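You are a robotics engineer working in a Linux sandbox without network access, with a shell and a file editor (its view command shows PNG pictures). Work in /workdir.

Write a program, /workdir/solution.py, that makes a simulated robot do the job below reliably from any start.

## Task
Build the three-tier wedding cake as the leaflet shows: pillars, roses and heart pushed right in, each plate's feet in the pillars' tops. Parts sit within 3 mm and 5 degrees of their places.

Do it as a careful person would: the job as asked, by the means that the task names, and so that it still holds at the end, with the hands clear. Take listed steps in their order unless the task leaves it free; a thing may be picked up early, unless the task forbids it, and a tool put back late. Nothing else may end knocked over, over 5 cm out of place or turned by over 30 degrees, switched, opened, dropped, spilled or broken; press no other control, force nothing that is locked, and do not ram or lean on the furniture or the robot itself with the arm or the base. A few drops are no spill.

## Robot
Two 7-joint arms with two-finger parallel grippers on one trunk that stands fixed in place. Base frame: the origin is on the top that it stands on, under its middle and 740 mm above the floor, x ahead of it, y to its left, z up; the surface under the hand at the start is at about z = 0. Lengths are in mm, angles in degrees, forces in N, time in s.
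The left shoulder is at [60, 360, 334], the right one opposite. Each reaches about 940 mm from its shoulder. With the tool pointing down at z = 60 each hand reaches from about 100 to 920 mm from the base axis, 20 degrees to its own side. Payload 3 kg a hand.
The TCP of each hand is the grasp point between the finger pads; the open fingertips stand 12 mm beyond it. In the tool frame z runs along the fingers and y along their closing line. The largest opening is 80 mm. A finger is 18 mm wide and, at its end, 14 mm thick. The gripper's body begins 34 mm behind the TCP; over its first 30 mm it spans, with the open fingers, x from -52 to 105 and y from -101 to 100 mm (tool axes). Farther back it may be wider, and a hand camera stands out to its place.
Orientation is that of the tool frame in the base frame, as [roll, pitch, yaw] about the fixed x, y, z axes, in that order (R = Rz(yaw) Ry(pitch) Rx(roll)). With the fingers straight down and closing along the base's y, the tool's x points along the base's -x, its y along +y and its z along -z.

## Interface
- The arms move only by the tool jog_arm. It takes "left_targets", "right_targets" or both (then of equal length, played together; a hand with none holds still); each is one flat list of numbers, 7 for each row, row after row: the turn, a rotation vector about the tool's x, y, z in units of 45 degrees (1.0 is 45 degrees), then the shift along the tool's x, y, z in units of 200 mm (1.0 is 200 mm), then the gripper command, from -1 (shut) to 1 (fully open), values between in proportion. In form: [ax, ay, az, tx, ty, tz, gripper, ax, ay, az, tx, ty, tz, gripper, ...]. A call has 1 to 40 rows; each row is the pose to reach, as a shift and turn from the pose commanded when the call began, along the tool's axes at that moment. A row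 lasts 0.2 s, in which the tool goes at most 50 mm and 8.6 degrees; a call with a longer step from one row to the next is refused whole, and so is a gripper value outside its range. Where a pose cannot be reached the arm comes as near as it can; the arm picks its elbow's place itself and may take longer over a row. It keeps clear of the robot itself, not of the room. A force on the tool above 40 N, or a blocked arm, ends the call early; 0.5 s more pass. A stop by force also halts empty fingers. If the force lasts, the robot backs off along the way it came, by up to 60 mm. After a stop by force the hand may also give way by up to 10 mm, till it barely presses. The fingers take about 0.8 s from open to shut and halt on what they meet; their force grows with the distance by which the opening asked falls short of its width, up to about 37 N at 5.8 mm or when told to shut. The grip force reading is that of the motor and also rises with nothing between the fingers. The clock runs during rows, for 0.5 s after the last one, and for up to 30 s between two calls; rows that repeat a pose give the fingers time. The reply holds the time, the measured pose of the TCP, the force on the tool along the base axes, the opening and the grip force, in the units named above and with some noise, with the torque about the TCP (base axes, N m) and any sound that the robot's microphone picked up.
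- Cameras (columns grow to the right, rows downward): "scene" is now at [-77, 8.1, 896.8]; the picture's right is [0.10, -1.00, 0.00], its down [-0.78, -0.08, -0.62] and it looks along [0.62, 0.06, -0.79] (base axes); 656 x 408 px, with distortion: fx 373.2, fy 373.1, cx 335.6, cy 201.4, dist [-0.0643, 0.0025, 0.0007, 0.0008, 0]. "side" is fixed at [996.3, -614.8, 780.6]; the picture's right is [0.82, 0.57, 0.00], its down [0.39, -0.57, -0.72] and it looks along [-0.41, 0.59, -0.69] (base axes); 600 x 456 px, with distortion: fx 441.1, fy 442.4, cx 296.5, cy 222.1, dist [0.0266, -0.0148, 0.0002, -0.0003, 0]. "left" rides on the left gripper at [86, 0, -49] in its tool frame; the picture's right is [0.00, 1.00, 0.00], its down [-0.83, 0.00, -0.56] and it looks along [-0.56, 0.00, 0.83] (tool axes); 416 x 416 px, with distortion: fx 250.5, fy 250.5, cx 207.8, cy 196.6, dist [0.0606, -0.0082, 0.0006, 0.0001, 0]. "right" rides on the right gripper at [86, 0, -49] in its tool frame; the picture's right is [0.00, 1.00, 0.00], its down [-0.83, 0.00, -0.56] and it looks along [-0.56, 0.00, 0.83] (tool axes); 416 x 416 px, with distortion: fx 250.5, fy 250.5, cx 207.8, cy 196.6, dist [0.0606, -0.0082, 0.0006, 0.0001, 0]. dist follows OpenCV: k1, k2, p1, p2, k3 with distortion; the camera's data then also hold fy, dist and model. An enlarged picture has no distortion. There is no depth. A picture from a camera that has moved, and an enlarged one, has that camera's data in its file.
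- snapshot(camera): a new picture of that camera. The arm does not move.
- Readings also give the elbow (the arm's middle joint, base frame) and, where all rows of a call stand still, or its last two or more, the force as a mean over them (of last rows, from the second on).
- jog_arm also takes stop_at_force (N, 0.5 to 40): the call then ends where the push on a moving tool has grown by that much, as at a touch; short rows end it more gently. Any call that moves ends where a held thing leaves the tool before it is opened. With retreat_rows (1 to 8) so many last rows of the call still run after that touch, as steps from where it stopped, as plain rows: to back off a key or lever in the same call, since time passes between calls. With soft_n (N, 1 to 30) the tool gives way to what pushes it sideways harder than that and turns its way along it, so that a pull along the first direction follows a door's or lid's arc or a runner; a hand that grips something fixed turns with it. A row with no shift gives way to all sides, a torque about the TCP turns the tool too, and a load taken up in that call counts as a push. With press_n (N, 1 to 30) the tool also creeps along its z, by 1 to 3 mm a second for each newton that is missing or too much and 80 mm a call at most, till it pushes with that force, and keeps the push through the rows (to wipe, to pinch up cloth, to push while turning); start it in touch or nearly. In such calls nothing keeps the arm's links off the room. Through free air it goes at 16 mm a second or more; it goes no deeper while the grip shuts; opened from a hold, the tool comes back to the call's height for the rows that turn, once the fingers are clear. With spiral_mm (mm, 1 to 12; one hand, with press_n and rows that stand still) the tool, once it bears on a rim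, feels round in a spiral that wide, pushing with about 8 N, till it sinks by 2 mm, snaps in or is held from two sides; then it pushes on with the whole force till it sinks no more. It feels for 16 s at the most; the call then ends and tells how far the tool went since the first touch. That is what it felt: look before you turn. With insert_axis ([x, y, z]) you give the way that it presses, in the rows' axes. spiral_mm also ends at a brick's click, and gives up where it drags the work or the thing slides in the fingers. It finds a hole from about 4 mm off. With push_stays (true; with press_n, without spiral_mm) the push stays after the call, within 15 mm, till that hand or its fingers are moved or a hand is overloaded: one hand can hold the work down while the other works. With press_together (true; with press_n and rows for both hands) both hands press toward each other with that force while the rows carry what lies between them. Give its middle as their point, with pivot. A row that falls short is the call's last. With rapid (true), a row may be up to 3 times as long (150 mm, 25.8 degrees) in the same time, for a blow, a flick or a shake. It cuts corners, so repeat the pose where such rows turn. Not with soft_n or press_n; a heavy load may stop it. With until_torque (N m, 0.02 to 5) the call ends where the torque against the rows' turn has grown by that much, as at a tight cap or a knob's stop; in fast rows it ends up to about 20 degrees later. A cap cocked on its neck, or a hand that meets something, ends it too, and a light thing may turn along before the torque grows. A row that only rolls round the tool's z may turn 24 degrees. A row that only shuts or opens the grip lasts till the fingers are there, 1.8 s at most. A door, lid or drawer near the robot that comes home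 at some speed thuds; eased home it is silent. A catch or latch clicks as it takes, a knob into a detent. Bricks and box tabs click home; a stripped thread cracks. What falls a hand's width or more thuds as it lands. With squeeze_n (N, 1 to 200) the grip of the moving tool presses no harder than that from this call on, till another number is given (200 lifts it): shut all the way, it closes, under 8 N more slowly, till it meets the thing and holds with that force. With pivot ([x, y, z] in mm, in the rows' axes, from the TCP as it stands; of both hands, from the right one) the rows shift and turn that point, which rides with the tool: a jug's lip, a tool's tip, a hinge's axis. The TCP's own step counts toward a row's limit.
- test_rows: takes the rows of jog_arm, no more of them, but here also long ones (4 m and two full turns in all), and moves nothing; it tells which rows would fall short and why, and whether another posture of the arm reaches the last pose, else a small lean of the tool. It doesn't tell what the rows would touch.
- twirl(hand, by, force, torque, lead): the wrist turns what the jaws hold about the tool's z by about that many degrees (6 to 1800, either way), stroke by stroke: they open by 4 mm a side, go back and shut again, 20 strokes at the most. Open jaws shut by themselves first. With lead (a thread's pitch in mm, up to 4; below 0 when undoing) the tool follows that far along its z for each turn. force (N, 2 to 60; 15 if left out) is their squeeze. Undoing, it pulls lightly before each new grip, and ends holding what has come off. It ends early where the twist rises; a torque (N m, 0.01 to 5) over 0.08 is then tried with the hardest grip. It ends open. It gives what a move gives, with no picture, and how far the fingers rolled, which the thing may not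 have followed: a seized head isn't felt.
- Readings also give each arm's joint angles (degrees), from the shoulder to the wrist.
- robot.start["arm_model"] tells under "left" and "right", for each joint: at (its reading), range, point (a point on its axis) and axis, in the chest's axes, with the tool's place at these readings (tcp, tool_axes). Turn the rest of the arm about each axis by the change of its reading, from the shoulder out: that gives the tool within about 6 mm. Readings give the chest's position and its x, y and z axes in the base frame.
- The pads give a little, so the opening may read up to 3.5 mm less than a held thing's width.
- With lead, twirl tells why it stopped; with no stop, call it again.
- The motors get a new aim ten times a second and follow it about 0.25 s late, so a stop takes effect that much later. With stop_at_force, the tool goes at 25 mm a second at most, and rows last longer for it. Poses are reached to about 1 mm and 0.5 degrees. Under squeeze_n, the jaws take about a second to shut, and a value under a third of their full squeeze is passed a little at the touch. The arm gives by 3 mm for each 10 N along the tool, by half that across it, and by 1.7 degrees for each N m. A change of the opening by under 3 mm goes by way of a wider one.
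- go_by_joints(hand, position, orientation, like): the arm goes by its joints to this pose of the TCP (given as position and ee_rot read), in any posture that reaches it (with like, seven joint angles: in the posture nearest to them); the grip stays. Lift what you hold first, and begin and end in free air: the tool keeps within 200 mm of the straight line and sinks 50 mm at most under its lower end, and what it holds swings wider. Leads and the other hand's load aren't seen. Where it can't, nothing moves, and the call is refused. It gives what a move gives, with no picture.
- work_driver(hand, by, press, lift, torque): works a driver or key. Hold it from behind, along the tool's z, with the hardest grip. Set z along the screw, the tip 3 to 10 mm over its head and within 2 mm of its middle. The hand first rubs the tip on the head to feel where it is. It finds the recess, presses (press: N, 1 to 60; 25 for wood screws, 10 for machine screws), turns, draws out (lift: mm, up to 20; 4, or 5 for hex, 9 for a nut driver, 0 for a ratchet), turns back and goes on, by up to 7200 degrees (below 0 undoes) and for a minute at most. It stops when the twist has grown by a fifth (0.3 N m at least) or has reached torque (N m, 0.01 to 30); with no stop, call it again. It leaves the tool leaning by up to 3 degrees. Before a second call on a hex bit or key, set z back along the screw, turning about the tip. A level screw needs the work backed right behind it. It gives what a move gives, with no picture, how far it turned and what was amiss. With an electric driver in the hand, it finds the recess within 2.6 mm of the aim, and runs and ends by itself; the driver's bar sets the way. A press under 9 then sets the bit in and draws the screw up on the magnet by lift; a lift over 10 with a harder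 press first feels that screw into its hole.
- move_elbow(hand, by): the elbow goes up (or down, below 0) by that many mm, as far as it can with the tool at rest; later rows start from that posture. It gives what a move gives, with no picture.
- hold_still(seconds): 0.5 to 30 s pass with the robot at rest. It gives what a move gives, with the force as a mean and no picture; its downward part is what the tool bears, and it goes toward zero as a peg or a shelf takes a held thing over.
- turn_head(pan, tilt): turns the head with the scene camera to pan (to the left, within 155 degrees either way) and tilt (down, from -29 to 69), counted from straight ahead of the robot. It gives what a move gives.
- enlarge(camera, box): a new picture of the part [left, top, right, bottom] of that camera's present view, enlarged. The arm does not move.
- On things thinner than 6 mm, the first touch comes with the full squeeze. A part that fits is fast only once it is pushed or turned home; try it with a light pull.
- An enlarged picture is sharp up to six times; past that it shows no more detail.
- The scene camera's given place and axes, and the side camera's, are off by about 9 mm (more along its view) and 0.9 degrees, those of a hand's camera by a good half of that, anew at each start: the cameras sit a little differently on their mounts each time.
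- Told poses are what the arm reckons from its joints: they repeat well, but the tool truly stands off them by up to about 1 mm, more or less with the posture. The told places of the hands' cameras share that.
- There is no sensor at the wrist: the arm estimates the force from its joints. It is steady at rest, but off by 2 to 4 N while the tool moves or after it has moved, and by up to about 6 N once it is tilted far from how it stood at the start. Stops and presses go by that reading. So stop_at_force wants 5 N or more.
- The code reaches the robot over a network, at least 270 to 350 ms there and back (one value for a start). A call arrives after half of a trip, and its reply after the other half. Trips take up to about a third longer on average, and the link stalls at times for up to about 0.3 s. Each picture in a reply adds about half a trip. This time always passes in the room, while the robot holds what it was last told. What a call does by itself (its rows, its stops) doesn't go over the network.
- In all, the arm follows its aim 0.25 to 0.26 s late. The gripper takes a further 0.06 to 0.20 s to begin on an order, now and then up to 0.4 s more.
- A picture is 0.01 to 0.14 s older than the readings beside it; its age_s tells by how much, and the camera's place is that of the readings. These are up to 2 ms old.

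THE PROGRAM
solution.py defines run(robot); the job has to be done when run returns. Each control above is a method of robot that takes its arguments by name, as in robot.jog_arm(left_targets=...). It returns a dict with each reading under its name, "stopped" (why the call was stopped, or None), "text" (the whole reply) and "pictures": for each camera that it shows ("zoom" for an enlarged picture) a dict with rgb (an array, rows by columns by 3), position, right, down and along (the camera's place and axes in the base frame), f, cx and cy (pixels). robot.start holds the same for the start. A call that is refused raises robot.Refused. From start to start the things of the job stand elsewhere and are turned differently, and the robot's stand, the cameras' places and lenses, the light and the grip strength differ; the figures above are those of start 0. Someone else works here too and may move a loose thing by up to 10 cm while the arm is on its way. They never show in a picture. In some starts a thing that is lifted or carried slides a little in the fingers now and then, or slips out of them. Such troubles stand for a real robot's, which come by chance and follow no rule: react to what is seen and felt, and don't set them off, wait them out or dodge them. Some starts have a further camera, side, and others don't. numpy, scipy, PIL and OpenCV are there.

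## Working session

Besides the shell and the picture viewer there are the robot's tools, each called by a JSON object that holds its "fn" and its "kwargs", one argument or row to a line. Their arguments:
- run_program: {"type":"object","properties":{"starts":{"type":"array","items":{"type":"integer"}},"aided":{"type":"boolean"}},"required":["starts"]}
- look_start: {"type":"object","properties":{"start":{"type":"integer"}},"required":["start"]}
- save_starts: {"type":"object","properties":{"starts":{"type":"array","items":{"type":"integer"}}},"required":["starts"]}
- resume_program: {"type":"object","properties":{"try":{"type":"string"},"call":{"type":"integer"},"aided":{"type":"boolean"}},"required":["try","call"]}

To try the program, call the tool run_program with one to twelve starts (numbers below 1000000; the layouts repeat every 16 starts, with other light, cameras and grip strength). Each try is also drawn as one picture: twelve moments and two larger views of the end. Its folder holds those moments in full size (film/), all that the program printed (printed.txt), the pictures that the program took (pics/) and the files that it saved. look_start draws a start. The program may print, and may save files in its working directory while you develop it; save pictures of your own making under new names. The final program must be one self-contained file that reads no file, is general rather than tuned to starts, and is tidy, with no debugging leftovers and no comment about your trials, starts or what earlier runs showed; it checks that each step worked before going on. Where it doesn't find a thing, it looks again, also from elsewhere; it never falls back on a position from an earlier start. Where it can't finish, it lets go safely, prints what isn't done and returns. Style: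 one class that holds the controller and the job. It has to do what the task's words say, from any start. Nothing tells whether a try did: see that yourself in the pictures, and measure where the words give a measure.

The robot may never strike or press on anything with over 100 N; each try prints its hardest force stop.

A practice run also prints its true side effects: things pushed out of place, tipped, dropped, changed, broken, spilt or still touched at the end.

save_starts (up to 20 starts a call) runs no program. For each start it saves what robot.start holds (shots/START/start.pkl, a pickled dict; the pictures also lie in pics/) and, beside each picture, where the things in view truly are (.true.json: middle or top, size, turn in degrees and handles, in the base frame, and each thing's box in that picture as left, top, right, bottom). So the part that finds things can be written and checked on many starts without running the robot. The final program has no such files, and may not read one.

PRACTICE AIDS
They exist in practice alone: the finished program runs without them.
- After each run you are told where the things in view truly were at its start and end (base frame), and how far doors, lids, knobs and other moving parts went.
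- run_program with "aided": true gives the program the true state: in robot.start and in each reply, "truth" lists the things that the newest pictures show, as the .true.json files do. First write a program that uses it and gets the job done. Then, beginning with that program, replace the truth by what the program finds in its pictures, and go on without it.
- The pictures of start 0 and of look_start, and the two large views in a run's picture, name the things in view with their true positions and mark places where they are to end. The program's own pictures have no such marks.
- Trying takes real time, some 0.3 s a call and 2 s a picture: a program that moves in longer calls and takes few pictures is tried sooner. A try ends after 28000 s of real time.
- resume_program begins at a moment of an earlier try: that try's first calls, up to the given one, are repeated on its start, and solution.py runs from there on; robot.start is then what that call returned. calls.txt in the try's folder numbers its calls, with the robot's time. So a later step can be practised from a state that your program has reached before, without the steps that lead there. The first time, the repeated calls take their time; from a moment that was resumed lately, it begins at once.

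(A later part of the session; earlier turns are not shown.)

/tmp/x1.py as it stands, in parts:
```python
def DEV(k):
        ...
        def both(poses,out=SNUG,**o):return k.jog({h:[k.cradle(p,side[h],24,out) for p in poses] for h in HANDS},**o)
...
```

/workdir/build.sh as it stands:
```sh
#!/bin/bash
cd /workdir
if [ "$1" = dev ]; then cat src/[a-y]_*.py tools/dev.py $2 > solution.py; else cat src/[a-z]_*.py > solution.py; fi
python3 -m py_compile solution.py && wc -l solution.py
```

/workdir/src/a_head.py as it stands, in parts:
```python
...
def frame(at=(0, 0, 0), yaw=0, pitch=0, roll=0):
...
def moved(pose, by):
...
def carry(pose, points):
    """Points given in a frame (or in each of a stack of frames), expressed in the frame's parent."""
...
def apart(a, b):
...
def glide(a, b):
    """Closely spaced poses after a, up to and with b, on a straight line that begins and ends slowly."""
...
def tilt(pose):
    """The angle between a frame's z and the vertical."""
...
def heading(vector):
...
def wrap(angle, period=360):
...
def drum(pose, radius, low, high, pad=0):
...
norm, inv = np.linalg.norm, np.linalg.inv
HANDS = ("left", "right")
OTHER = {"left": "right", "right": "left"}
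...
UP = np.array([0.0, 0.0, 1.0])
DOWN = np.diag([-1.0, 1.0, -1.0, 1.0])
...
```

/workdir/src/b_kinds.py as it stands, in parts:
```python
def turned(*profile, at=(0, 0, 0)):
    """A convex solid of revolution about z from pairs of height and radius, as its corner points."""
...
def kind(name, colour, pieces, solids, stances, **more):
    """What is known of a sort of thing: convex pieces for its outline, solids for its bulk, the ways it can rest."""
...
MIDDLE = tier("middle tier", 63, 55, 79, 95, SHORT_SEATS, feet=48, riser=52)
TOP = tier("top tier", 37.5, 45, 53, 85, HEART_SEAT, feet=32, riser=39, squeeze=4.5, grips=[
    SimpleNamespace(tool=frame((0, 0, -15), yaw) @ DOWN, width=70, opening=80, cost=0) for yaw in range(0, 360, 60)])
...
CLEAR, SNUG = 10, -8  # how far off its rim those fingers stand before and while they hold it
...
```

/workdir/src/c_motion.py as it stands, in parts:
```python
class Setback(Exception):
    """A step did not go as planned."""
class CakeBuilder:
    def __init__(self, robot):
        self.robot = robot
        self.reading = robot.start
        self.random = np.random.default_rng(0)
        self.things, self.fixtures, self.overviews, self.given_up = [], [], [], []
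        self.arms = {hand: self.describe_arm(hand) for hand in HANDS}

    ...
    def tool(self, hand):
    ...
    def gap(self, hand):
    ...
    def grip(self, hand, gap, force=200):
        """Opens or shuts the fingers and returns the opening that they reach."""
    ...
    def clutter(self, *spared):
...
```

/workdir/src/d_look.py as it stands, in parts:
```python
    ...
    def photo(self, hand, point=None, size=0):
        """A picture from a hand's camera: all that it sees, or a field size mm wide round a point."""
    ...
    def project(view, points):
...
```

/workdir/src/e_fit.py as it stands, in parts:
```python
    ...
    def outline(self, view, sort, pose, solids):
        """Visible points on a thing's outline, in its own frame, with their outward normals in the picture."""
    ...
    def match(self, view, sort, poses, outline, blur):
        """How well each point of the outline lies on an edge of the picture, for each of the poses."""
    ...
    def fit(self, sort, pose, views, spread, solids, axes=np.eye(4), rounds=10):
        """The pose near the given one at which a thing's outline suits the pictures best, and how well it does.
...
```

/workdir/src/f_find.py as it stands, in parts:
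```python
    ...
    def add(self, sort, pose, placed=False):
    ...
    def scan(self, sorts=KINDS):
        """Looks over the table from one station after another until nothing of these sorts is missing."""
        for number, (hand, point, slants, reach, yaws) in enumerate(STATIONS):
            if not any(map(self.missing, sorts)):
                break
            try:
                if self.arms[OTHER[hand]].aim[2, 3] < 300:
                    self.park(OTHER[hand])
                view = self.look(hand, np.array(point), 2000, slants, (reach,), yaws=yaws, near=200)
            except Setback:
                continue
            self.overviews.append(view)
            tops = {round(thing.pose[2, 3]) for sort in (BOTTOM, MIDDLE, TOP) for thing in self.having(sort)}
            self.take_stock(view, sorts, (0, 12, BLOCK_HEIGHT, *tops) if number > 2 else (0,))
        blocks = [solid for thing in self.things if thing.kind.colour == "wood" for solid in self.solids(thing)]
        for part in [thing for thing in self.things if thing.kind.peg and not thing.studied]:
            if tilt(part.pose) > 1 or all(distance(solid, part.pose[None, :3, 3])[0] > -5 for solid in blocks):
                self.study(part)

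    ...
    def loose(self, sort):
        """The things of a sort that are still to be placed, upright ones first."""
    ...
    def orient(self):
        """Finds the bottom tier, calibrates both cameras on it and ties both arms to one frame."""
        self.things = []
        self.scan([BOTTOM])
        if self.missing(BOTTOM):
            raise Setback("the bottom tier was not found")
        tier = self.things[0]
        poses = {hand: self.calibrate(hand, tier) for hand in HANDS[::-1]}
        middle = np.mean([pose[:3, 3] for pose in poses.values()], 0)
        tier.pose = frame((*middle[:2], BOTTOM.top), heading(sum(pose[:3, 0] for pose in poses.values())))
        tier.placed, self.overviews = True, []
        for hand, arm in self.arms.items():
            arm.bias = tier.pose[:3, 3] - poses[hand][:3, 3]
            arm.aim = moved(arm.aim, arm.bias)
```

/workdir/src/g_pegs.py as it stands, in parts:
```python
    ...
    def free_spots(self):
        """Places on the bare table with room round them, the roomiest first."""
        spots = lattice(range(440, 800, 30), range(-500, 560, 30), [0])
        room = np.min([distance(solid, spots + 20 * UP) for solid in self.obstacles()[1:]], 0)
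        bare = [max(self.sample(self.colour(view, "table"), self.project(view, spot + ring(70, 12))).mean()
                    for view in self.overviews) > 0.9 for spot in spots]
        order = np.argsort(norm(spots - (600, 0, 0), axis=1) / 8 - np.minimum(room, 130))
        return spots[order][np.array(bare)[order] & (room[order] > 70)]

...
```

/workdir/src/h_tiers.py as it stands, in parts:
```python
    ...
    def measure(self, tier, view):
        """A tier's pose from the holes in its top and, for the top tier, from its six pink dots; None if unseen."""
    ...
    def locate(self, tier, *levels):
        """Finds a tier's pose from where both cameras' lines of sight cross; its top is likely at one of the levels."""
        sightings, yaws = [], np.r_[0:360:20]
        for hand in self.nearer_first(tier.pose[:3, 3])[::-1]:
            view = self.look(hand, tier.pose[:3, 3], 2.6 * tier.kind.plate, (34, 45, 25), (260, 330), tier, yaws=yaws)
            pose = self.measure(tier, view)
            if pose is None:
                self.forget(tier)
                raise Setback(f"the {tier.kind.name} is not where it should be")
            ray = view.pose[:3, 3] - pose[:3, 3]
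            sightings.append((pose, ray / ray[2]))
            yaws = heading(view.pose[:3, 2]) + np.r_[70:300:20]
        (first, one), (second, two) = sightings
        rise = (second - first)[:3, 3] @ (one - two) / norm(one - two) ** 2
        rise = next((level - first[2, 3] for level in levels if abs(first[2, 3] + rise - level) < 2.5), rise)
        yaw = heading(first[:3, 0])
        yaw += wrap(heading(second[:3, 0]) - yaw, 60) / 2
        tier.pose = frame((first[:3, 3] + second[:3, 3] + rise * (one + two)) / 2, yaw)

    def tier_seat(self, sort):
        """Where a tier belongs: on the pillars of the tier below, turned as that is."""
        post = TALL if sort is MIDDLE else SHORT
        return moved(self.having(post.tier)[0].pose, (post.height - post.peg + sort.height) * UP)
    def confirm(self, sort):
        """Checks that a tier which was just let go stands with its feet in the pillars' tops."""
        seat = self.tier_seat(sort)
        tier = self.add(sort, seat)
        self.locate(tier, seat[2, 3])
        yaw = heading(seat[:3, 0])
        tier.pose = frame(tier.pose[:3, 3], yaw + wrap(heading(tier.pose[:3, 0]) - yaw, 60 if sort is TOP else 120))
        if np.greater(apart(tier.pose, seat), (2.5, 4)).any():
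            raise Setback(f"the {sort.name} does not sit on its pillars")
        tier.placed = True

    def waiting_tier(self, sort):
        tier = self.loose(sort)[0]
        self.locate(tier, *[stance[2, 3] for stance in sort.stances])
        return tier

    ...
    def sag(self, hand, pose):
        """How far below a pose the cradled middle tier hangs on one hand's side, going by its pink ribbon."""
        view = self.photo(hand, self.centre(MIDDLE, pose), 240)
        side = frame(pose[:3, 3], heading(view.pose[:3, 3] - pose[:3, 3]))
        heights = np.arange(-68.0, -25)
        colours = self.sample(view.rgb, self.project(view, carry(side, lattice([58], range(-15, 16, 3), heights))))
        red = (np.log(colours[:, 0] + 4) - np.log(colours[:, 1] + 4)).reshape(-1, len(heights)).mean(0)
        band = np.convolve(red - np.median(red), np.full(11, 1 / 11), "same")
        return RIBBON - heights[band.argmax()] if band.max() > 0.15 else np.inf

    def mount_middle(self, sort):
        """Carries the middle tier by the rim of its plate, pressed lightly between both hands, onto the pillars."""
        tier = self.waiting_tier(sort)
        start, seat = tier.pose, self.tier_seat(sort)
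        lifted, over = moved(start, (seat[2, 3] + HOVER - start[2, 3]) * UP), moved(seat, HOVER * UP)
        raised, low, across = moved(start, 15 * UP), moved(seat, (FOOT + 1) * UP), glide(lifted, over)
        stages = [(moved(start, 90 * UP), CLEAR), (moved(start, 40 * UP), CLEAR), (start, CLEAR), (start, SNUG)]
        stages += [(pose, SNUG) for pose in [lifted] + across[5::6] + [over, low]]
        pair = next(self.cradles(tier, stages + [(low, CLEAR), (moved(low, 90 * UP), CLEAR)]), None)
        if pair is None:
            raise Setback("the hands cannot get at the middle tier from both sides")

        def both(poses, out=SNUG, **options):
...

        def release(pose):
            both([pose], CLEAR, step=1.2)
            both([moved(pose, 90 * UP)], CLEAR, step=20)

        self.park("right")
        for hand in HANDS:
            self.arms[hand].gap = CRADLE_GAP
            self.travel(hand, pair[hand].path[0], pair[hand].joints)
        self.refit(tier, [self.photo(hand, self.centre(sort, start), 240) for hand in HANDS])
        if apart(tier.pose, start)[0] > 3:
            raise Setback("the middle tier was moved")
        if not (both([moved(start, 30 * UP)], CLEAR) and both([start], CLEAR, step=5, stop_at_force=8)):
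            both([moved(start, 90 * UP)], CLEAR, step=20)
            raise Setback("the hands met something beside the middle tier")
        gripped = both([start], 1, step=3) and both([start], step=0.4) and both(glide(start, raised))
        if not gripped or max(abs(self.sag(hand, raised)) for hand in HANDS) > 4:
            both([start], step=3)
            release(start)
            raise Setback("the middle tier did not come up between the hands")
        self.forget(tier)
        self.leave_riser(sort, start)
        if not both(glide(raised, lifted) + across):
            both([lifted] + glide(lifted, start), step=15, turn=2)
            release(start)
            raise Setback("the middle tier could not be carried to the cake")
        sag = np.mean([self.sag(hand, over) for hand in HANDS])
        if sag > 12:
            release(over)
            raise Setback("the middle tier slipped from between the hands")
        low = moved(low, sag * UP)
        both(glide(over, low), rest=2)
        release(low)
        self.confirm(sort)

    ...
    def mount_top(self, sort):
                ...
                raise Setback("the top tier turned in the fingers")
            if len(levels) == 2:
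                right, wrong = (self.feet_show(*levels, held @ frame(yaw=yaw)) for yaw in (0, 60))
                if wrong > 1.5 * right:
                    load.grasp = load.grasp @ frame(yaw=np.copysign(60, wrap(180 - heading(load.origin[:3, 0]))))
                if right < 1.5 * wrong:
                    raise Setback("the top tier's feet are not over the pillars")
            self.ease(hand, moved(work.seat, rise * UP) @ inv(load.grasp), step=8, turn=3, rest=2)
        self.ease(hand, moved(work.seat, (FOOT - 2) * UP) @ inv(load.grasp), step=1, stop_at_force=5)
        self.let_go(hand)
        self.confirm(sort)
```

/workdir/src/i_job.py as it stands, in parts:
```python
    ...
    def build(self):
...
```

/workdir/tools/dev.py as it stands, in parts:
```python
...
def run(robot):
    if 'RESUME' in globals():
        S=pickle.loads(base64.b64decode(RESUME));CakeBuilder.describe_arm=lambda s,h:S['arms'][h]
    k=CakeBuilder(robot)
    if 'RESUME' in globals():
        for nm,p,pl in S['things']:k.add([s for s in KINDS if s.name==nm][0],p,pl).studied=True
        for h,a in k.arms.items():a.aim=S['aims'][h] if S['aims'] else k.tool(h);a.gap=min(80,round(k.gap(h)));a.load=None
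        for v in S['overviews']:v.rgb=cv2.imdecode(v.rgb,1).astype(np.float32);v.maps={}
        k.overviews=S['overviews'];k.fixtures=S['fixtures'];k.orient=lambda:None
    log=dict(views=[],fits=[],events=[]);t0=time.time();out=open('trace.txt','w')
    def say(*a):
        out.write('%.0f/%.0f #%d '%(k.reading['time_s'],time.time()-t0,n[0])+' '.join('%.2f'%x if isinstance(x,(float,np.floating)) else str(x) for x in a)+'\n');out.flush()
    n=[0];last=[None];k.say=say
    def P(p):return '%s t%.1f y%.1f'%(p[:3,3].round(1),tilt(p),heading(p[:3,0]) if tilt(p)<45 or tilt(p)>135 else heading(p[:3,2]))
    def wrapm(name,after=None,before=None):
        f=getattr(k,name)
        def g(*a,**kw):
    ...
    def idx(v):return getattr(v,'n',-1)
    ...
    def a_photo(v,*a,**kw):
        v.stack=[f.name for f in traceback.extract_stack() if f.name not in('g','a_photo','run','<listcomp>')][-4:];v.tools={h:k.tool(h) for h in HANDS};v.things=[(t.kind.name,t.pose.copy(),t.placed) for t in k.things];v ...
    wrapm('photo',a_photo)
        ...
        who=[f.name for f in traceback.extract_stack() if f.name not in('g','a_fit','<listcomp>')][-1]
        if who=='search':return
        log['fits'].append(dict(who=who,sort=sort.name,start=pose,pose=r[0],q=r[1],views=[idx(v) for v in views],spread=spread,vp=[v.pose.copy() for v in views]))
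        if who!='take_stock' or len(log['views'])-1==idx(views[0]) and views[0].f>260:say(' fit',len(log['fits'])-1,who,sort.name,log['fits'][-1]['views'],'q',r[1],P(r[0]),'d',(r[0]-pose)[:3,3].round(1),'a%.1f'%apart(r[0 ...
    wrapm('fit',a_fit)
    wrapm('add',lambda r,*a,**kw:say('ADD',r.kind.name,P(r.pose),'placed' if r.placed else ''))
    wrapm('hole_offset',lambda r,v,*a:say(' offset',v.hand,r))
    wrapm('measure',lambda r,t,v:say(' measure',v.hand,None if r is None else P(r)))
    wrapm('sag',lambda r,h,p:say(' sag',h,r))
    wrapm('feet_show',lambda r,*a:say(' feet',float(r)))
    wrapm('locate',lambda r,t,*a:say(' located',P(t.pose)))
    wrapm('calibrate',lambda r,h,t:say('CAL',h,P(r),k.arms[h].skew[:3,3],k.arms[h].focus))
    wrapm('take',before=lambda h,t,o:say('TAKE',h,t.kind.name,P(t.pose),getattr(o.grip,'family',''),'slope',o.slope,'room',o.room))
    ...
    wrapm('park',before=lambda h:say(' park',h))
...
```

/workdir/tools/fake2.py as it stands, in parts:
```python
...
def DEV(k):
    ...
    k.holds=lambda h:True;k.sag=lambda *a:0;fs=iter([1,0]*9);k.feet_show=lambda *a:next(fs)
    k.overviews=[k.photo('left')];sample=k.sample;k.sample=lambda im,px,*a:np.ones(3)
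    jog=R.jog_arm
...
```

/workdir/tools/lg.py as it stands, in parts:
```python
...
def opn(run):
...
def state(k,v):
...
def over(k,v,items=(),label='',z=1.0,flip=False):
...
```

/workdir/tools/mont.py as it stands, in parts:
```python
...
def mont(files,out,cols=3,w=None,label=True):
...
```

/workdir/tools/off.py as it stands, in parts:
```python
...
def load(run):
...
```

```bash
cd /workdir && cat > tools/sub.py <<'E'
def sub(f,a,b):
    f=f if '/' in f else __import__('glob').glob(f'/workdir/src/{f}_*.py')[0]
    s=open(f).read();assert s.count(a)==1,(f,a,s.count(a));open(f,'w').write(s.replace(a,b))
E
PYTHONPATH=$PYTHONPATH:tools python3 - <<'E'
from sub import sub
sub('h','''        sightings, yaws = [], np.r_[0:360:20]
''','''        sightings, views, yaws = [], [], np.r_[0:360:20]
''')
sub('h','''            sightings.append((pose, ray / ray[2]))
''','''            sightings.append((pose, ray / ray[2]))
            views.append(view)
''')
sub('h','''        tier.pose = frame((first[:3, 3] + second[:3, 3] + rise * (one + two)) / 2, yaw)
''','''        tier.pose = frame((first[:3, 3] + second[:3, 3] + rise * (one + two)) / 2, yaw)
        pose, mark = self.fit(tier.kind, tier.pose, views, (3, 3, 1.5, 4, 4, 0), self.clutter(tier), rounds=14)
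        if tilt(pose) > 3 and mark > 0.35:
            tier.pose = pose
''')
sub('h','''        yaw = heading(seat[:3, 0])
        tier.pose = frame(tier.pose[:3, 3], yaw + wrap(heading(tier.pose[:3, 0]) - yaw, 60 if sort is TOP else 120))
''','''        turn = heading(tier.pose[:3, 0]) - heading(seat[:3, 0])
        tier.pose = tier.pose @ frame(yaw=wrap(turn, 60 if sort is TOP else 120) - turn)
''')
sub('h','''        tier = self.loose(sort)[0]
        self.locate(tier, *[stance[2, 3] for stance in sort.stances])
''','''        """Finds a tier that is to be put on; if it is nowhere on the table, it may stand askew on the cake."""
        try:
            tier = self.loose(sort)[0]
        except Setback:
            tier = self.add(sort, self.tier_seat(sort))
        self.locate(tier, *[stance[2, 3] for stance in sort.stances])
''')
sub('h','''        start, seat = tier.pose, self.tier_seat(sort)
        lifted,''','''        found, seat = tier.pose, self.tier_seat(sort)
        start = frame(carry(found, [-sort.height * UP])[0] + sort.height * UP, heading(found[:3, 0]))
        lifted,''')
sub('h','''        if apart(tier.pose, start)[0] > 3:''','''        if apart(tier.pose, found)[0] > 3:''')
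sub('h','''        def release(pose):
            both([pose], CLEAR, step=1.2)
            both([moved(pose, 90 * UP)], CLEAR, step=20)
''','''        def squeeze(pose, out=SNUG):
            return both([pose], 1, step=3) and both([pose], out, step=0.4)

        def loosen(pose):
            """Opens slowly, so that the tier stays in the middle while it springs back and slides down."""
            both([pose], 1, step=0.25)
            both([pose], CLEAR, step=2)

        def leave(pose):
            both([moved(pose, 90 * UP)], CLEAR, step=20)
''')
sub('h','''            both([moved(start, 90 * UP)], CLEAR, step=20)
            raise Setback("the hands met''','''            leave(start)
            raise Setback("the hands met''')
sub('h','''both([start], 1, step=3) and both([start], step=0.4) and both(glide(start, raised))''','''squeeze(start) and both(glide(start, raised))''')
sub('h','''            both([start], step=3)
            release(start)
''','''            both([start], step=3)
            loosen(start)
            leave(start)
''')
sub('h','''step=15, turn=2)
            release(start)
''','''step=15, turn=2)
            loosen(start)
            leave(start)
''')
sub('h','''            release(over)
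''','''            both([over], CLEAR)
            leave(over)
''')
sub('h','''        release(low)
''','''        loosen(low)
        for out in -2, -4, SNUG:
            if all(abs(self.sag(hand, seat)) < 1.5 for hand in HANDS):
                break
            low = moved(seat, 3 * UP)
            squeeze(low, out)
            loosen(low)
        leave(low)
''')
sub('h','''        heights = np.arange(-68.0, -25)
''','''        heights = np.arange(-68, -25, 0.25)
''')
sub('h','np.full(11, 1 / 11)','np.full(45, 1 / 45)')
sub('h','''step=1, stop_at_force=5)
''','''step=1, stop_at_force=5)
        for force in 3, 2, 1:
            self.grip(hand, 0, force)
''')
sub('c','''        self.things, self.fixtures, self.overviews, self.given_up = [], [], [], []
''','''        self.things, self.fixtures, self.given_up, self.overviews = [], [], [], {}
''') if False else None
import glob
for f in glob.glob('src/*.py'):
    s=open(f).read()
    s=s.replace("self.things, self.fixtures, self.overviews, self.given_up = [], [], [], []","self.things, self.fixtures, self.given_up, self.overviews = [], [], [], {}")
    open(f,'w').write(s)
sub('f','''            self.overviews.append(view)
''','')
sub('f','''if number > 2 else (0,))
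''','''if number > 2 else (0,))
            self.overviews[number], view.maps = view, {}
''')
sub('f','tier.placed, self.overviews = True, []','tier.placed, self.overviews = True, {}')
sub('g','for view in self.overviews)','for view in self.overviews.values())')
sub('tools/dev.py',"[idx(w) for w in k.overviews]","[idx(w) for w in k.overviews.values()]")
sub('tools/dev.py',"k.overviews=S['overviews']","k.overviews=dict(enumerate(S['overviews']))")
sub('tools/fake2.py',"k.overviews=[k.photo('left')]","k.overviews={0:k.photo('left')}")
sub('tools/dev.py',"    wrapm('sag',","""    def a_grip(r,h,g,f=200):
        if f<4:
            v=k.photo(OTHER[h],k.tool(h)[:3,3]-35*UP,150);say(' soft',f,r,[(t['centre'],t['tilt']) for t in k.truth or [] if 'top cake' in t['name']])
    wrapm('grip',a_grip)
    wrapm('sag',""")
E
./build.sh dev; python3 tools/fake2.py 6 2>&1 | tail -2
cat > /tmp/t1.py <<'E'
from lg import *
for run in ('015_start6','016_start0'):
  k,L=opn(run);V=L['views']
  ids=[i for i,v in enumerate(V) if 'locate' in v.stack]
  for i in ids[::2]:
    state(k,V[i]);t=[t for t in k.things if t.kind in (MIDDLE,TOP) or 0] if 0 else [t for t in k.things if (t.kind is MIDDLE or t.kind is TOP) and not t.placed]
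    t=min(t,key=lambda t:norm(k.project(V[i],t.pose[None,:3,3])[0]-208))
    for _ in range(2):
      p,m=k.fit(t.kind,t.pose,[V[i],V[i+1]],(3,3,1.5,4,4,0),k.clutter(t),rounds=14);print(run,i,t.kind.name,(p-t.pose)[:3,3],'%.1f %.2f'%(tilt(p),m))
k,L=opn('018_start0');V=L['views']
for i,v in enumerate(V[:32]):
    if 'sag' in v.stack:
        k.photo=lambda *a:v;T=[t for t in v.truth if 'middle' in t['name']][0];print(i,T['centre'][2],k.sag('left',frame((615.4,99.8,T['centre'][2]+33))),end='; ')
E
PYTHONPATH=$PYTHONPATH:tools python3 /tmp/t1.py
```

```text
1595 solution.py
The cake is built.
  sim 473 s, real 24 s, calls 174
015_start6 79 middle tier [-0.06 -0.42  2.28] 0.7 0.77
015_start6 79 middle tier [-0.05 -0.38  2.29] 0.6 0.77
015_start6 91 middle tier [ 1.04 -0.65  3.14] 0.6 0.59
015_start6 91 middle tier [ 0.98 -0.65  3.11] 0.6 0.59
015_start6 117 top tier [ 0.2  -0.48  1.68] 0.5 0.84
015_start6 117 top tier [ 0.13 -0.39  1.7 ] 0.3 0.84
015_start6 129 top tier [1.66 0.31 1.23] 0.4 0.68
015_start6 129 top tier [1.68 0.31 1.21] 0.5 0.68
016_start0 86 middle tier [ 0.18 -1.71  2.47] 0.6 0.79
016_start0 86 middle tier [ 0.07 -1.71  2.46] 0.6 0.79
016_start0 94 middle tier [ 1.5  -0.09  3.  ] 0.7 0.57
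016_start0 94 middle tier [ 1.34 -0.11  2.92] 0.5 0.58
016_start0 120 top tier [-1.2  -0.83  1.76] 0.2 0.85
016_start0 120 top tier [-1.22 -0.83  1.74] 0.2 0.86
016_start0 128 top tier [ 0.33 -0.08  1.67] 0.1 0.63
016_start0 128 top tier [0.36 0.01 1.68] 0.1 0.64
1 187.0 0.25; 2 187.0 -0.75; 6 174.0 0.0; 7 174.0 -0.25; 9 188.0 -0.25; 10 188.0 0.5; 14 174.0 -0.25; 15 174.0 -0.5; 17 186.0 0.0; 18 186.0 -0.75; 22 174.0 0.25; 23 174.0 -0.5; 25 188.0 -0.25; 26 188.0 0.25; 30 174.0 -0.25; 31 174.0 -0.25; 
```

```bash
cd /workdir && cat > /tmp/t1.py <<'E'
from lg import *
from scipy.optimize import differential_evolution
data={'middle tier':[], 'top tier':[]}
ims=[]
for run in ('015_start6','016_start0'):
  k,L=opn(run);V=L['views']
  ids=[i for i,v in enumerate(V) if 'locate' in v.stack]
  for i in ids[::2]:
    state(k,V[i]);t=[t for t in k.things if (t.kind is MIDDLE or t.kind is TOP) and not t.placed]
    t=min(t,key=lambda t:norm(k.project(V[i],t.pose[None,:3,3])[0]-208))
    a,b=[k.measure(t,V[j]) for j in (i,i+1)];r=[(V[j].pose[:3,3]-p[:3,3]) for j,p in ((i,a),(i+1,b))];one,two=[x/x[2] for x in r]
    print(t.kind.name,'rise %.2f'%((b-a)[:3,3]@(one-two)/norm(one-two)**2))
    pose=frame((a[:3,3]+b[:3,3])/2,heading(a[:3,0]))
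    for j in (i,i+1):data[t.kind.name].append((k,V[j],pose))
    if run[2]=='6' and len(ims)<3:ims.append(over(k,V[i],[(t.kind,pose)],i,1.3,True))
mont(ims,'/tmp/m.png',3)
for name,S in (('middle tier',MIDDLE),('top tier',TOP)):
    H=S.height
    def score(x):
        r,bh,bw,pr,p0=x
        s=SimpleNamespace(**vars(S));s.pieces=[turned((-H+4,r),(-bh,r),(0,r-bw)),turned((-H+p0,pr),(-H+4,pr))]
        return -np.mean([k.match(v,s,p[None],k.outline(v,s,p,[]),1.5).mean() for k,v,p in data[name]])
    x=np.array([S.radius,4,4,S.plate,0.]);best=score(x);print(best)
    for step in (1,1,.5,.5,.25):
        for i in range(5):
            for d in (step,-step):
                while True:
                    y=x.copy();y[i]+=d;v=score(y)
                    if v<best-1e-4:x,best=y,v
                    else:break
    print(name,x,best)
E
PYTHONPATH=$PYTHONPATH:tools python3 /tmp/t1.py
```

```text
middle tier rise -0.22
middle tier rise 0.05
top tier rise 0.01
top tier rise -0.69
middle tier rise -0.02
middle tier rise 0.19
top tier rise 0.01
top tier rise 0.16
-0.5733048414250242
middle tier [65.    5.25  3.   79.25  0.5 ] -0.7731925048230013
-0.5932738389917968
top tier [38.5   4.    2.75 53.5   0.5 ] -0.7510500113989427
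```

View /tmp/m.png

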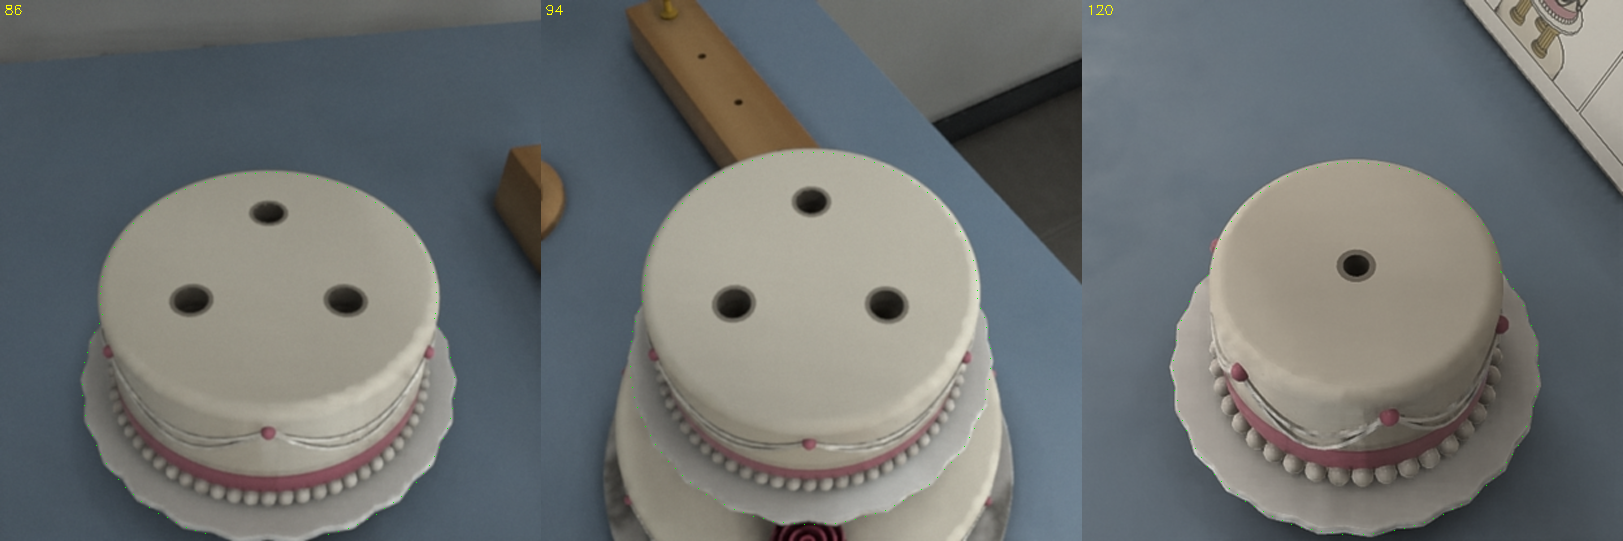

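```bash
cd /workdir && PYTHONPATH=$PYTHONPATH:tools python3 - <<'E'
from sub import sub
sub('b','(-4, radius), (0, radius - 4))','(-4.5, radius), (0, radius - 3))')
sub('b','drum(np.eye(4), radius + 2, -height, 0)','drum(np.eye(4), radius + 1, -height, 0)')
sub('b','"middle tier", 63,','"middle tier", 65,')
sub('b','"top tier", 37.5, 45, 53,','"top tier", 38.5, 45, 53.5,')
sub('g','self.gap(hand) / (2 * load.kind.radius)','(self.gap(hand) + 1.5) / (2 * load.kind.radius)')
E
./build.sh dev
cat > tools/sum.sh <<'E'
#!/bin/bash
# short digest of dev runs: sum.sh 019
for d in /workdir/runs/$1*; do echo "== $d"; grep 'SETBACK\|STOP\|SOUND\|END\|SET DOWN\|sag\|feet\|soft\|located\|CAL' $d/trace.txt | sed 's/np.float64//g' | cut -c1-${2:-130} | awk '/ sag /{printf "sag %s ",$5;next} / feet /{printf "feet %s ",$4;next} / CAL /{next} {print}'; done
E
chmod +x tools/sum.sh
```

```text
1595 solution.py
```

{"fn": "run_program", "kwargs": {
  "starts": [1,14,8,3],
  "aided": true
}}

```text
start 1: the program ran to its end; ended at 696 s after 353 calls; force stops 0; side effects: none; picture: runs/019_start1/film.png
truly, at the start (base frame, mm): middle cake tier middle [520.0, 293.0, 62.0], turned 89.0 degrees; top cake tier middle [547.0, -233.0, 57.0], turned 123.0 degrees; heart topper middle [768.0, 461.0, 60.0], turned 96.0 degrees; tall white pillar middle [687.0, -266.0, 56.0], turned 89.0 degrees; short gold pillar middle [747.0, -268.0, 53.0], turned 89.0 degrees; sugar rose middle [787.0, 270.0, 47.0], turned 96.0 degrees; tall white pillar middle [689.0, -203.0, 56.0], turned 89.0 degrees; short gold pillar middle [749.0, -205.0, 53.0], turned 89.0 degrees; sugar rose middle [780.0, 334.0, 47.0], turned 96.0 degrees; tall white pillar middle [690.0, -140.0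, 56.0], turned 89.0 degrees; short gold pillar middle [750.0, -142.0, 53.0], turned 89.0 degrees; sugar rose middle [774.0, 397.0, 47.0], turned 96.0 degrees; wide wooden riser middle [520.0, 293.0, 18.0], turned 89.0 degrees; flower block middle [777.0, 365.0, 22.0], turned 96.0 degrees; bottom cake tier middle [615.0, 50.0, 44.0], turned 90.0 degrees; wedding cake leaflet middle [341.0, -340.0, 133.0], turned 87.0 degrees
truly, at the end (base frame, mm): middle cake tier middle [615.0, 50.0, 174.0], turned 90.0 degrees; top cake tier middle [614.0, 49.0, 273.0], turned 90.0 degrees; heart topper middle [615.0, 49.0, 317.0], turned 89.0 degrees; tall white pillar middle [639.0, 91.0, 100.0], turned 119.0 degrees; short gold pillar middle [631.0, 22.0, 216.0], turned 120.0 degrees; sugar rose middle [575.0, 119.0, 91.0], turned 80.0 degrees; tall white pillar middle [639.0, 8.0, 100.0], turned 104.0 degrees; short gold pillar middle [582.0, 49.0, 216.0], turned 74.0 degrees; sugar rose middle [576.0, -18.0, 91.0], turned 65.0 degrees; tall white pillar middle [567.0, 49.0, 100.0], turned 104.0 degrees; short gold pillar middle [631.0, 77.0, 216.0], turned 102.0 degrees; sugar rose middle [694.0, 50.0, 91.0], turned 81.0 degrees; wedding cake leaflet middle [341.0, -340.0, 133.0], turned 87.0 degrees
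Setback: the top tier's feet are not over the pillars
The cake is built.

start 14: the program ran to its end; ended at 842 s after 315 calls; force stops 0; side effects: none; picture: runs/019_start14/film.png
truly, at the start (base frame, mm): middle cake tier middle [551.0, 288.0, 62.0], turned 108.0 degrees; top cake tier middle [559.0, -233.0, 57.0], turned 93.0 degrees; heart topper middle [709.0, 430.0, 60.0], turned 99.0 degrees; tall white pillar middle [741.0, -316.0, 56.0], turned 123.0 degrees; short gold pillar middle [747.0, -372.0, 13.0], turned -25.0 degrees; sugar rose middle [739.0, 240.0, 47.0], turned 99.0 degrees; tall white pillar middle [705.0, -220.0, 56.0], turned 110.0 degrees; short gold pillar middle [761.0, -199.0, 53.0], turned 110.0 degrees; sugar rose middle [729.0, 304.0, 47.0], turned 99.0 degrees; tall white pillar middle [580.0, -130.0, 13.0], turned -138.0 degrees; short gold pillar middle [677.0, -78.0, 18.0], turned -164.0 degrees; sugar rose middle [719.0, 367.0, 47.0], turned 99.0 degrees; wedding cake leaflet middle [331.0, -134.0, 133.0], turned 104.0 degrees; narrow wooden riser middle [559.0, -233.0, 18.0], turned 93.0 degrees; pillar block middle [733.0, -209.0, 22.0], turned 110.0 degrees
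truly, at the end (base frame, mm): middle cake tier middle [551.0, 288.0, 62.0], turned 108.0 degrees; top cake tier middle [559.0, -233.0, 57.0], turned 93.0 degrees; heart topper middle [709.0, 430.0, 60.0], turned 99.0 degrees; tall white pillar middle [639.0, 8.0, 100.0], turned 158.0 degrees; short gold pillar middle [747.0, -372.0, 13.0], turned -25.0 degrees; sugar rose middle [575.0, -19.0, 91.0], turned 69.0 degrees; tall white pillar middle [639.0, 92.0, 100.0], turned 140.0 degrees; short gold pillar middle [761.0, -199.0, 53.0], turned 110.0 degrees; sugar rose middle [576.0, 119.0, 91.0], turned 83.0 degrees; tall white pillar middle [590.0, -407.0, 12.0], turned -11.0 degrees; short gold pillar middle [677.0, -79.0, 18.0], turned -164.0 degrees; sugar rose middle [694.0, 50.0, 91.0], turned 69.0 degrees
Setback: the tall pillar had to be laid out anew
Setback: there is no room to take the tall pillar this way
Setback: the cake's holes were not seen
Setback: the cake's holes were not seen
Setback: the cake's holes were not seen
Setback: the cake's holes were not seen
Setback: the cake's holes were not seen
Setback: the cake's holes were not seen
Setback: the cake's holes were not seen
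Setback: the cake's holes were not seen
Giving up: the cake's holes were not seen
Not done: tall pillar, middle tier, short pillar, top tier, heart

start 8: the program ran to its end; ended at 815 s after 352 calls; force stops 0; side effects: none; picture: runs/019_start8/film.png
truly, at the start (base frame, mm): middle cake tier middle [496.0, 347.0, 62.0], turned 116.0 degrees; top cake tier middle [513.0, -114.0, 57.0], turned 81.0 degrees; heart topper middle [731.0, 495.0, 60.0], turned 87.0 degrees; tall white pillar middle [671.0, -212.0, 56.0], turned 76.0 degrees; short gold pillar middle [736.0, -294.0, 37.0], turned 123.0 degrees; sugar rose middle [722.0, 303.0, 47.0], turned 87.0 degrees; tall white pillar middle [686.0, -151.0, 56.0], turned 76.0 degrees; short gold pillar middle [744.0, -166.0, 53.0], turned 76.0 degrees; sugar rose middle [725.0, 367.0, 47.0], turned 87.0 degrees; tall white pillar middle [702.0, -90.0, 56.0], turned 76.0 degrees; short gold pillar middle [734.0, 23.0, 13.0], turned 161.0 degrees; sugar rose middle [728.0, 431.0, 47.0], turned 87.0 degrees; narrow wooden riser middle [513.0, -114.0, 18.0], turned 81.0 degrees; pillar block middle [715.0, -158.0, 22.0], turned 76.0 degrees; wedding cake leaflet middle [288.0, -122.0, 133.0], turned 89.0 degrees; bottom cake tier middle [615.0, 100.0, 44.0], turned 90.0 degrees
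truly, at the end (base frame, mm): middle cake tier middle [616.0, 101.0, 174.0], turned 90.0 degrees; top cake tier middle [513.0, -114.0, 57.0], turned 81.0 degrees; heart topper middle [731.0, 495.0, 60.0], turned 87.0 degrees; tall white pillar middle [639.0, 142.0, 100.0], turned 111.0 degrees; short gold pillar middle [632.0, 73.0, 216.0], turned 152.0 degrees; sugar rose middle [694.0, 100.0, 91.0], turned 58.0 degrees; tall white pillar middle [639.0, 59.0, 100.0], turned 91.0 degrees; short gold pillar middle [632.0, 129.0, 216.0], turned 91.0 degrees; sugar rose middle [576.0, 32.0, 91.0], turned 42.0 degrees; tall white pillar middle [567.0, 101.0, 100.0], turned 91.0 degrees; short gold pillar middle [734.0, 23.0, 13.0], turned 161.0 degrees; sugar rose middle [576.0, 169.0, 91.0], turned 57.0 degrees
Setback: the short pillar cannot be reached
Setback: the short pillar cannot be reached
Setback: the short pillar cannot be reached
Setback: the short pillar cannot be reached
Setback: the short pillar cannot be reached
Setback: the short pillar cannot be reached
Setback: the short pillar cannot be reached
Setback: the short pillar cannot be reached
Setback: the short pillar cannot be reached
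Setback: the short pillar cannot be reached
Giving up: the short pillar cannot be reached
Not done: short pillar, top tier, heart

start 3: the program ran to its end; ended at 732 s after 360 calls; force stops 0; side effects: none; picture: runs/019_start3/film.png
truly, at the start (base frame, mm): middle cake tier middle [506.0, 318.0, 62.0], turned 68.0 degrees; top cake tier middle [545.0, -232.0, 57.0], turned 62.0 degrees; heart topper middle [699.0, 470.0, 60.0], turned 92.0 degrees; tall white pillar middle [701.0, -292.0, 56.0], turned 107.0 degrees; short gold pillar middle [758.0, -275.0, 53.0], turned 107.0 degrees; sugar rose middle [707.0, 278.0, 47.0], turned 92.0 degrees; tall white pillar middle [683.0, -232.0, 56.0], turned 107.0 degrees; short gold pillar middle [740.0, -214.0, 53.0], turned 107.0 degrees; sugar rose middle [704.0, 342.0, 47.0], turned 92.0 degrees; tall white pillar middle [665.0, -171.0, 56.0], turned 107.0 degrees; short gold pillar middle [692.0, -113.0, 37.0], turned 119.0 degrees; sugar rose middle [702.0, 406.0, 47.0], turned 92.0 degrees; narrow wooden riser middle [545.0, -232.0, 18.0], turned 62.0 degrees; pillar block middle [711.0, -223.0, 22.0], turned 107.0 degrees; wedding cake leaflet middle [347.0, -290.0, 133.0], turned 93.0 degrees; bottom cake tier middle [615.0, 50.0, 44.0], turned 90.0 degrees
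truly, at the end (base frame, mm): middle cake tier middle [615.0, 51.0, 174.0], turned 90.0 degrees; top cake tier middle [615.0, 51.0, 273.0], turned 90.0 degrees; heart topper middle [615.0, 51.0, 317.0], turned 90.0 degrees; tall white pillar middle [639.0, 92.0, 100.0], turned 152.0 degrees; short gold pillar middle [631.0, 79.0, 216.0], turned 141.0 degrees; sugar rose middle [575.0, -18.0, 91.0], turned 61.0 degrees; tall white pillar middle [639.0, 8.0, 100.0], turned 135.0 degrees; short gold pillar middle [630.0, 23.0, 216.0], turned 122.0 degrees; sugar rose middle [694.0, 50.0, 91.0], turned 77.0 degrees; tall white pillar middle [567.0, 50.0, 100.0], turned 137.0 degrees; short gold pillar middle [583.0, 50.0, 216.0], turned -179.0 degrees; sugar rose middle [576.0, 118.0, 91.0], turned 63.0 degrees; wedding cake leaflet middle [347.0, -290.0, 133.0], turned 93.0 degrees
The cake is built.
```

```bash
cd /workdir; tools/sum.sh 019 100 | grep -v 'not seen\|cannot be reached'; grep -v '  \. \|park' runs/019_start14/trace.txt | awk '/TAKE.*None/{f=1} f' | grep -v 'fit.*study' | cut -c1-135 | head -42
```

```text
== /workdir/runs/019_start1
353/494 #188  located [520.5 293.8  95. ] t0.0 y178.5
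386/534 #199   photo 84 left ['mount_middle', '<genexpr>', 'sag']
sag 2.00 386/536 #200   photo 85 right ['mount_middle', '<genexpr>', 'sag']
sag 1.50 396/554 #202   photo 86 left ['persist', 'mount_middle', 'sag']
sag 2.50 396/556 #203   photo 87 right ['persist', 'mount_middle', 'sag']
sag 1.50 411/587 #207   photo 88 left ['mount_middle', '<genexpr>', 'sag']
sag 0.75 411/589 #208   photo 89 right ['mount_middle', '<genexpr>', 'sag']
sag 0.25 434/613 #216  located [614.7  49.8 207. ] t0.0 y-179.9
574/831 #288  located [ 546.9 -232.4   85. ] t0.0 y152.5
feet 0.03 feet 0.30 feet the feet 0.67 feet 0.09 619/903 #316  soft 3 66.20 [([615.0, 49.0, 280.0], 2)]
621/911 #318  soft 2 66.20 [([615.0, 49.0, 280.0], 2)]
623/917 #320  soft 1 66.20 [([615.0, 49.0, 279.0], 2)]
639/938 #328  located [614.6  50.2 301. ] t0.0 y179.5
696/1018 #353 END MB 244 cpu 50.10
== /workdir/runs/019_start14
534/810 #157   . jog l 16 [574.7 -19.8 112.2] t177.1 y89.5 lag [0.97 0.16] F [1.6 1.5 1.7] gap 31.40
670/1002 #230 SET DOWN right
686/1021 #236 SETBACK the tall pillar had to be laid out anew
698/1039 #244 SETBACK there is no room to take the tall pillar this way
742/1111 #271 SET DOWN right
818/1226 #307 SET DOWN right
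841/1261 #315 END MB 241 cpu 295.68
== /workdir/runs/019_start3
407/573 #203  located [506.4 318.6  95. ] t0.0 y157.5
438/614 #214   photo 91 left ['mount_middle', '<genexpr>', 'sag']
sag 1.00 438/616 #215   photo 92 right ['mount_middle', '<genexpr>', 'sag']
sag 1.00 450/636 #218   photo 93 left ['persist', 'mount_middle', 'sag']
sag 2.50 450/638 #219   photo 94 right ['persist', 'mount_middle', 'sag']
sag 1.75 464/669 #223   photo 95 left ['mount_middle', '<genexpr>', 'sag']
sag 0.00 464/671 #224   photo 96 right ['mount_middle', '<genexpr>', 'sag']
sag 0.00 476/684 #230  located [615.4  50.3 207. ] t0.0 y179.9
620/911 #302  located [ 545.  -232.4   85. ] t0.0 y152.0
feet 0.58 feet 0.02 656/968 #323  soft 3 67.30 [([615.0, 50.0, 278.0], 0)]
658/974 #325  soft 2 67.20 [([615.0, 50.0, 278.0], 0)]
660/979 #327  soft 1 67.20 [([615.0, 50.0, 278.0], 0)]
676/1002 #335  located [615.1  50.9 301. ] t0.0 y179.5
732/1084 #360 END MB 255 cpu 57.83
== /workdir/runs/019_start8
185/251 #97   . jog l 16 [574.6  31.9 112.3] t179.0 y164.6 lag [0.62 0.31] F [-0.3  2.9  1.2] gap 31
354/493 #193  located [496.  347.1  95. ] t0.0 y-153.6
382/531 #204   photo 85 left ['mount_middle', '<genexpr>', 'sag']
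sag 1.25 382/533 #205   photo 86 right ['mount_middle', '<genexpr>', 'sag']
sag 0.50 394/551 #208   photo 87 left ['persist', 'mount_middle', 'sag']
sag 2.50 394/553 #209   photo 88 right ['persist', 'mount_middle', 'sag']
sag 1.50 408/575 #213   photo 89 left ['mount_middle', '<genexpr>', 'sag']
sag 0.50 408/576 #214   photo 90 right ['mount_middle', '<genexpr>', 'sag']
sag 0.50 435/605 #223  located [615.6 100.9 207. ] t0.0 y179.9
814/1077 #352 END MB 208 cpu 69.69
652/981 #222 TAKE right tall pillar [ 609.7 -167.1   16.1] t91.6 y130.5 None slope 1.57 room 9.69
658/987 #224   photo 112 right ['mount_part', 'fetch', 'take']
658/987 #224  fit 180 refit tall pillar [112] q 0.91 [ 609.1 -166.6   16.4] t91.9 y130.3 d [-0.6  0.5  0.3] a2.1
660/990 #226   photo 113 right ['mount_part', 'fetch', 'take']
660/990 #226  fit 181 refit tall pillar [112, 113] q 0.83 [ 609.2 -166.7   15.6] t92.4 y129.9 d [ 0.  -0.1 -0.8] a4.9
670/1002 #230 SET DOWN right
686/1021 #236 ADD tall pillar [ 599.6 -358.9   13.5] t91.0 y-102.0 
686/1021 #236 SETBACK the tall pillar had to be laid out anew
686/1021 #236 RECOVER
688/1024 #238   photo 114 right ['scan', 'study', 'look']
691/1029 #240   photo 115 right ['scan', 'study', 'look']
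691/1030 #240 ADD tall pillar [ 597.5 -359.2   14.9] t91.3 y-101.7 
691/1030 #240 TAKE right tall pillar [ 597.5 -359.2   14.9] t91.3 y-101.7 (62, 3.6, 17.5) slope 29.30 room 10
696/1036 #242   photo 116 right ['mount_part', 'fetch', 'take']
696/1036 #242  fit 187 refit tall pillar [116] q 0.75 [ 597.2 -358.3   14.8] t91.2 y-101.6 d [-0.4  1.  -0.1] a2.2
698/1039 #244   photo 117 right ['mount_part', 'fetch', 'take']
698/1039 #244  fit 188 refit tall pillar [116, 117] q 0.71 [ 597.1 -358.    14.5] t91.2 y-101.7 d [-0.   0.3 -0.4] a0.3
698/1039 #244 SETBACK there is no room to take the tall pillar this way
698/1039 #244 RECOVER
698/1040 #244 TAKE right tall pillar [ 597.1 -358.    14.5] t91.2 y-101.7 (62, 8, 17.5) slope 29.18 room 10
701/1045 #246   photo 118 right ['mount_part', 'fetch', 'take']
701/1045 #246  fit 189 refit tall pillar [118] q 0.77 [ 597.4 -357.7   14.7] t91.4 y-101.7 d [0.2 0.3 0.3] a3.0
704/1048 #248   photo 119 right ['mount_part', 'fetch', 'take']
704/1048 #248  fit 190 refit tall pillar [118, 119] q 0.75 [ 597.1 -358.2   14.8] t91.3 y-101.6 d [-0.3 -0.5  0.1] a0.6
714/1060 #252 WORK right [561.4  55.1 128.8] t118.0 y-45.4 room 8.18
730/1085 #257  eyes ['right', 'left']
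730/1086 #258   photo 120 right ['mount_part', 'insert', 'pictures']
730/1088 #259   photo 121 left ['mount_part', 'insert', 'pictures']
730/1088 #259  offset right None
730/1088 #259  offset left None
730/1088 #259 SETBACK the cake's holes were not seen
730/1088 #259 RECOVER
730/1088 #259 WORK right [561.4  55.1 128.8] t118.0 y-45.4 room 8.18
734/1093 #261  eyes ['right', 'left']
734/1094 #262   photo 122 right ['mount_part', 'insert', 'pictures']
734/1096 #263   photo 123 left ['mount_part', 'insert', 'pictures']
734/1096 #263  offset right None
734/1096 #263  offset left None
734/1096 #263 SETBACK the cake's holes were not seen
734/1096 #263 RECOVER
734/1096 #263 WORK right [561.4  55.1 128.8] t118.0 y-45.4 room 8.18
738/1100 #265  eyes ['right', 'left']
```

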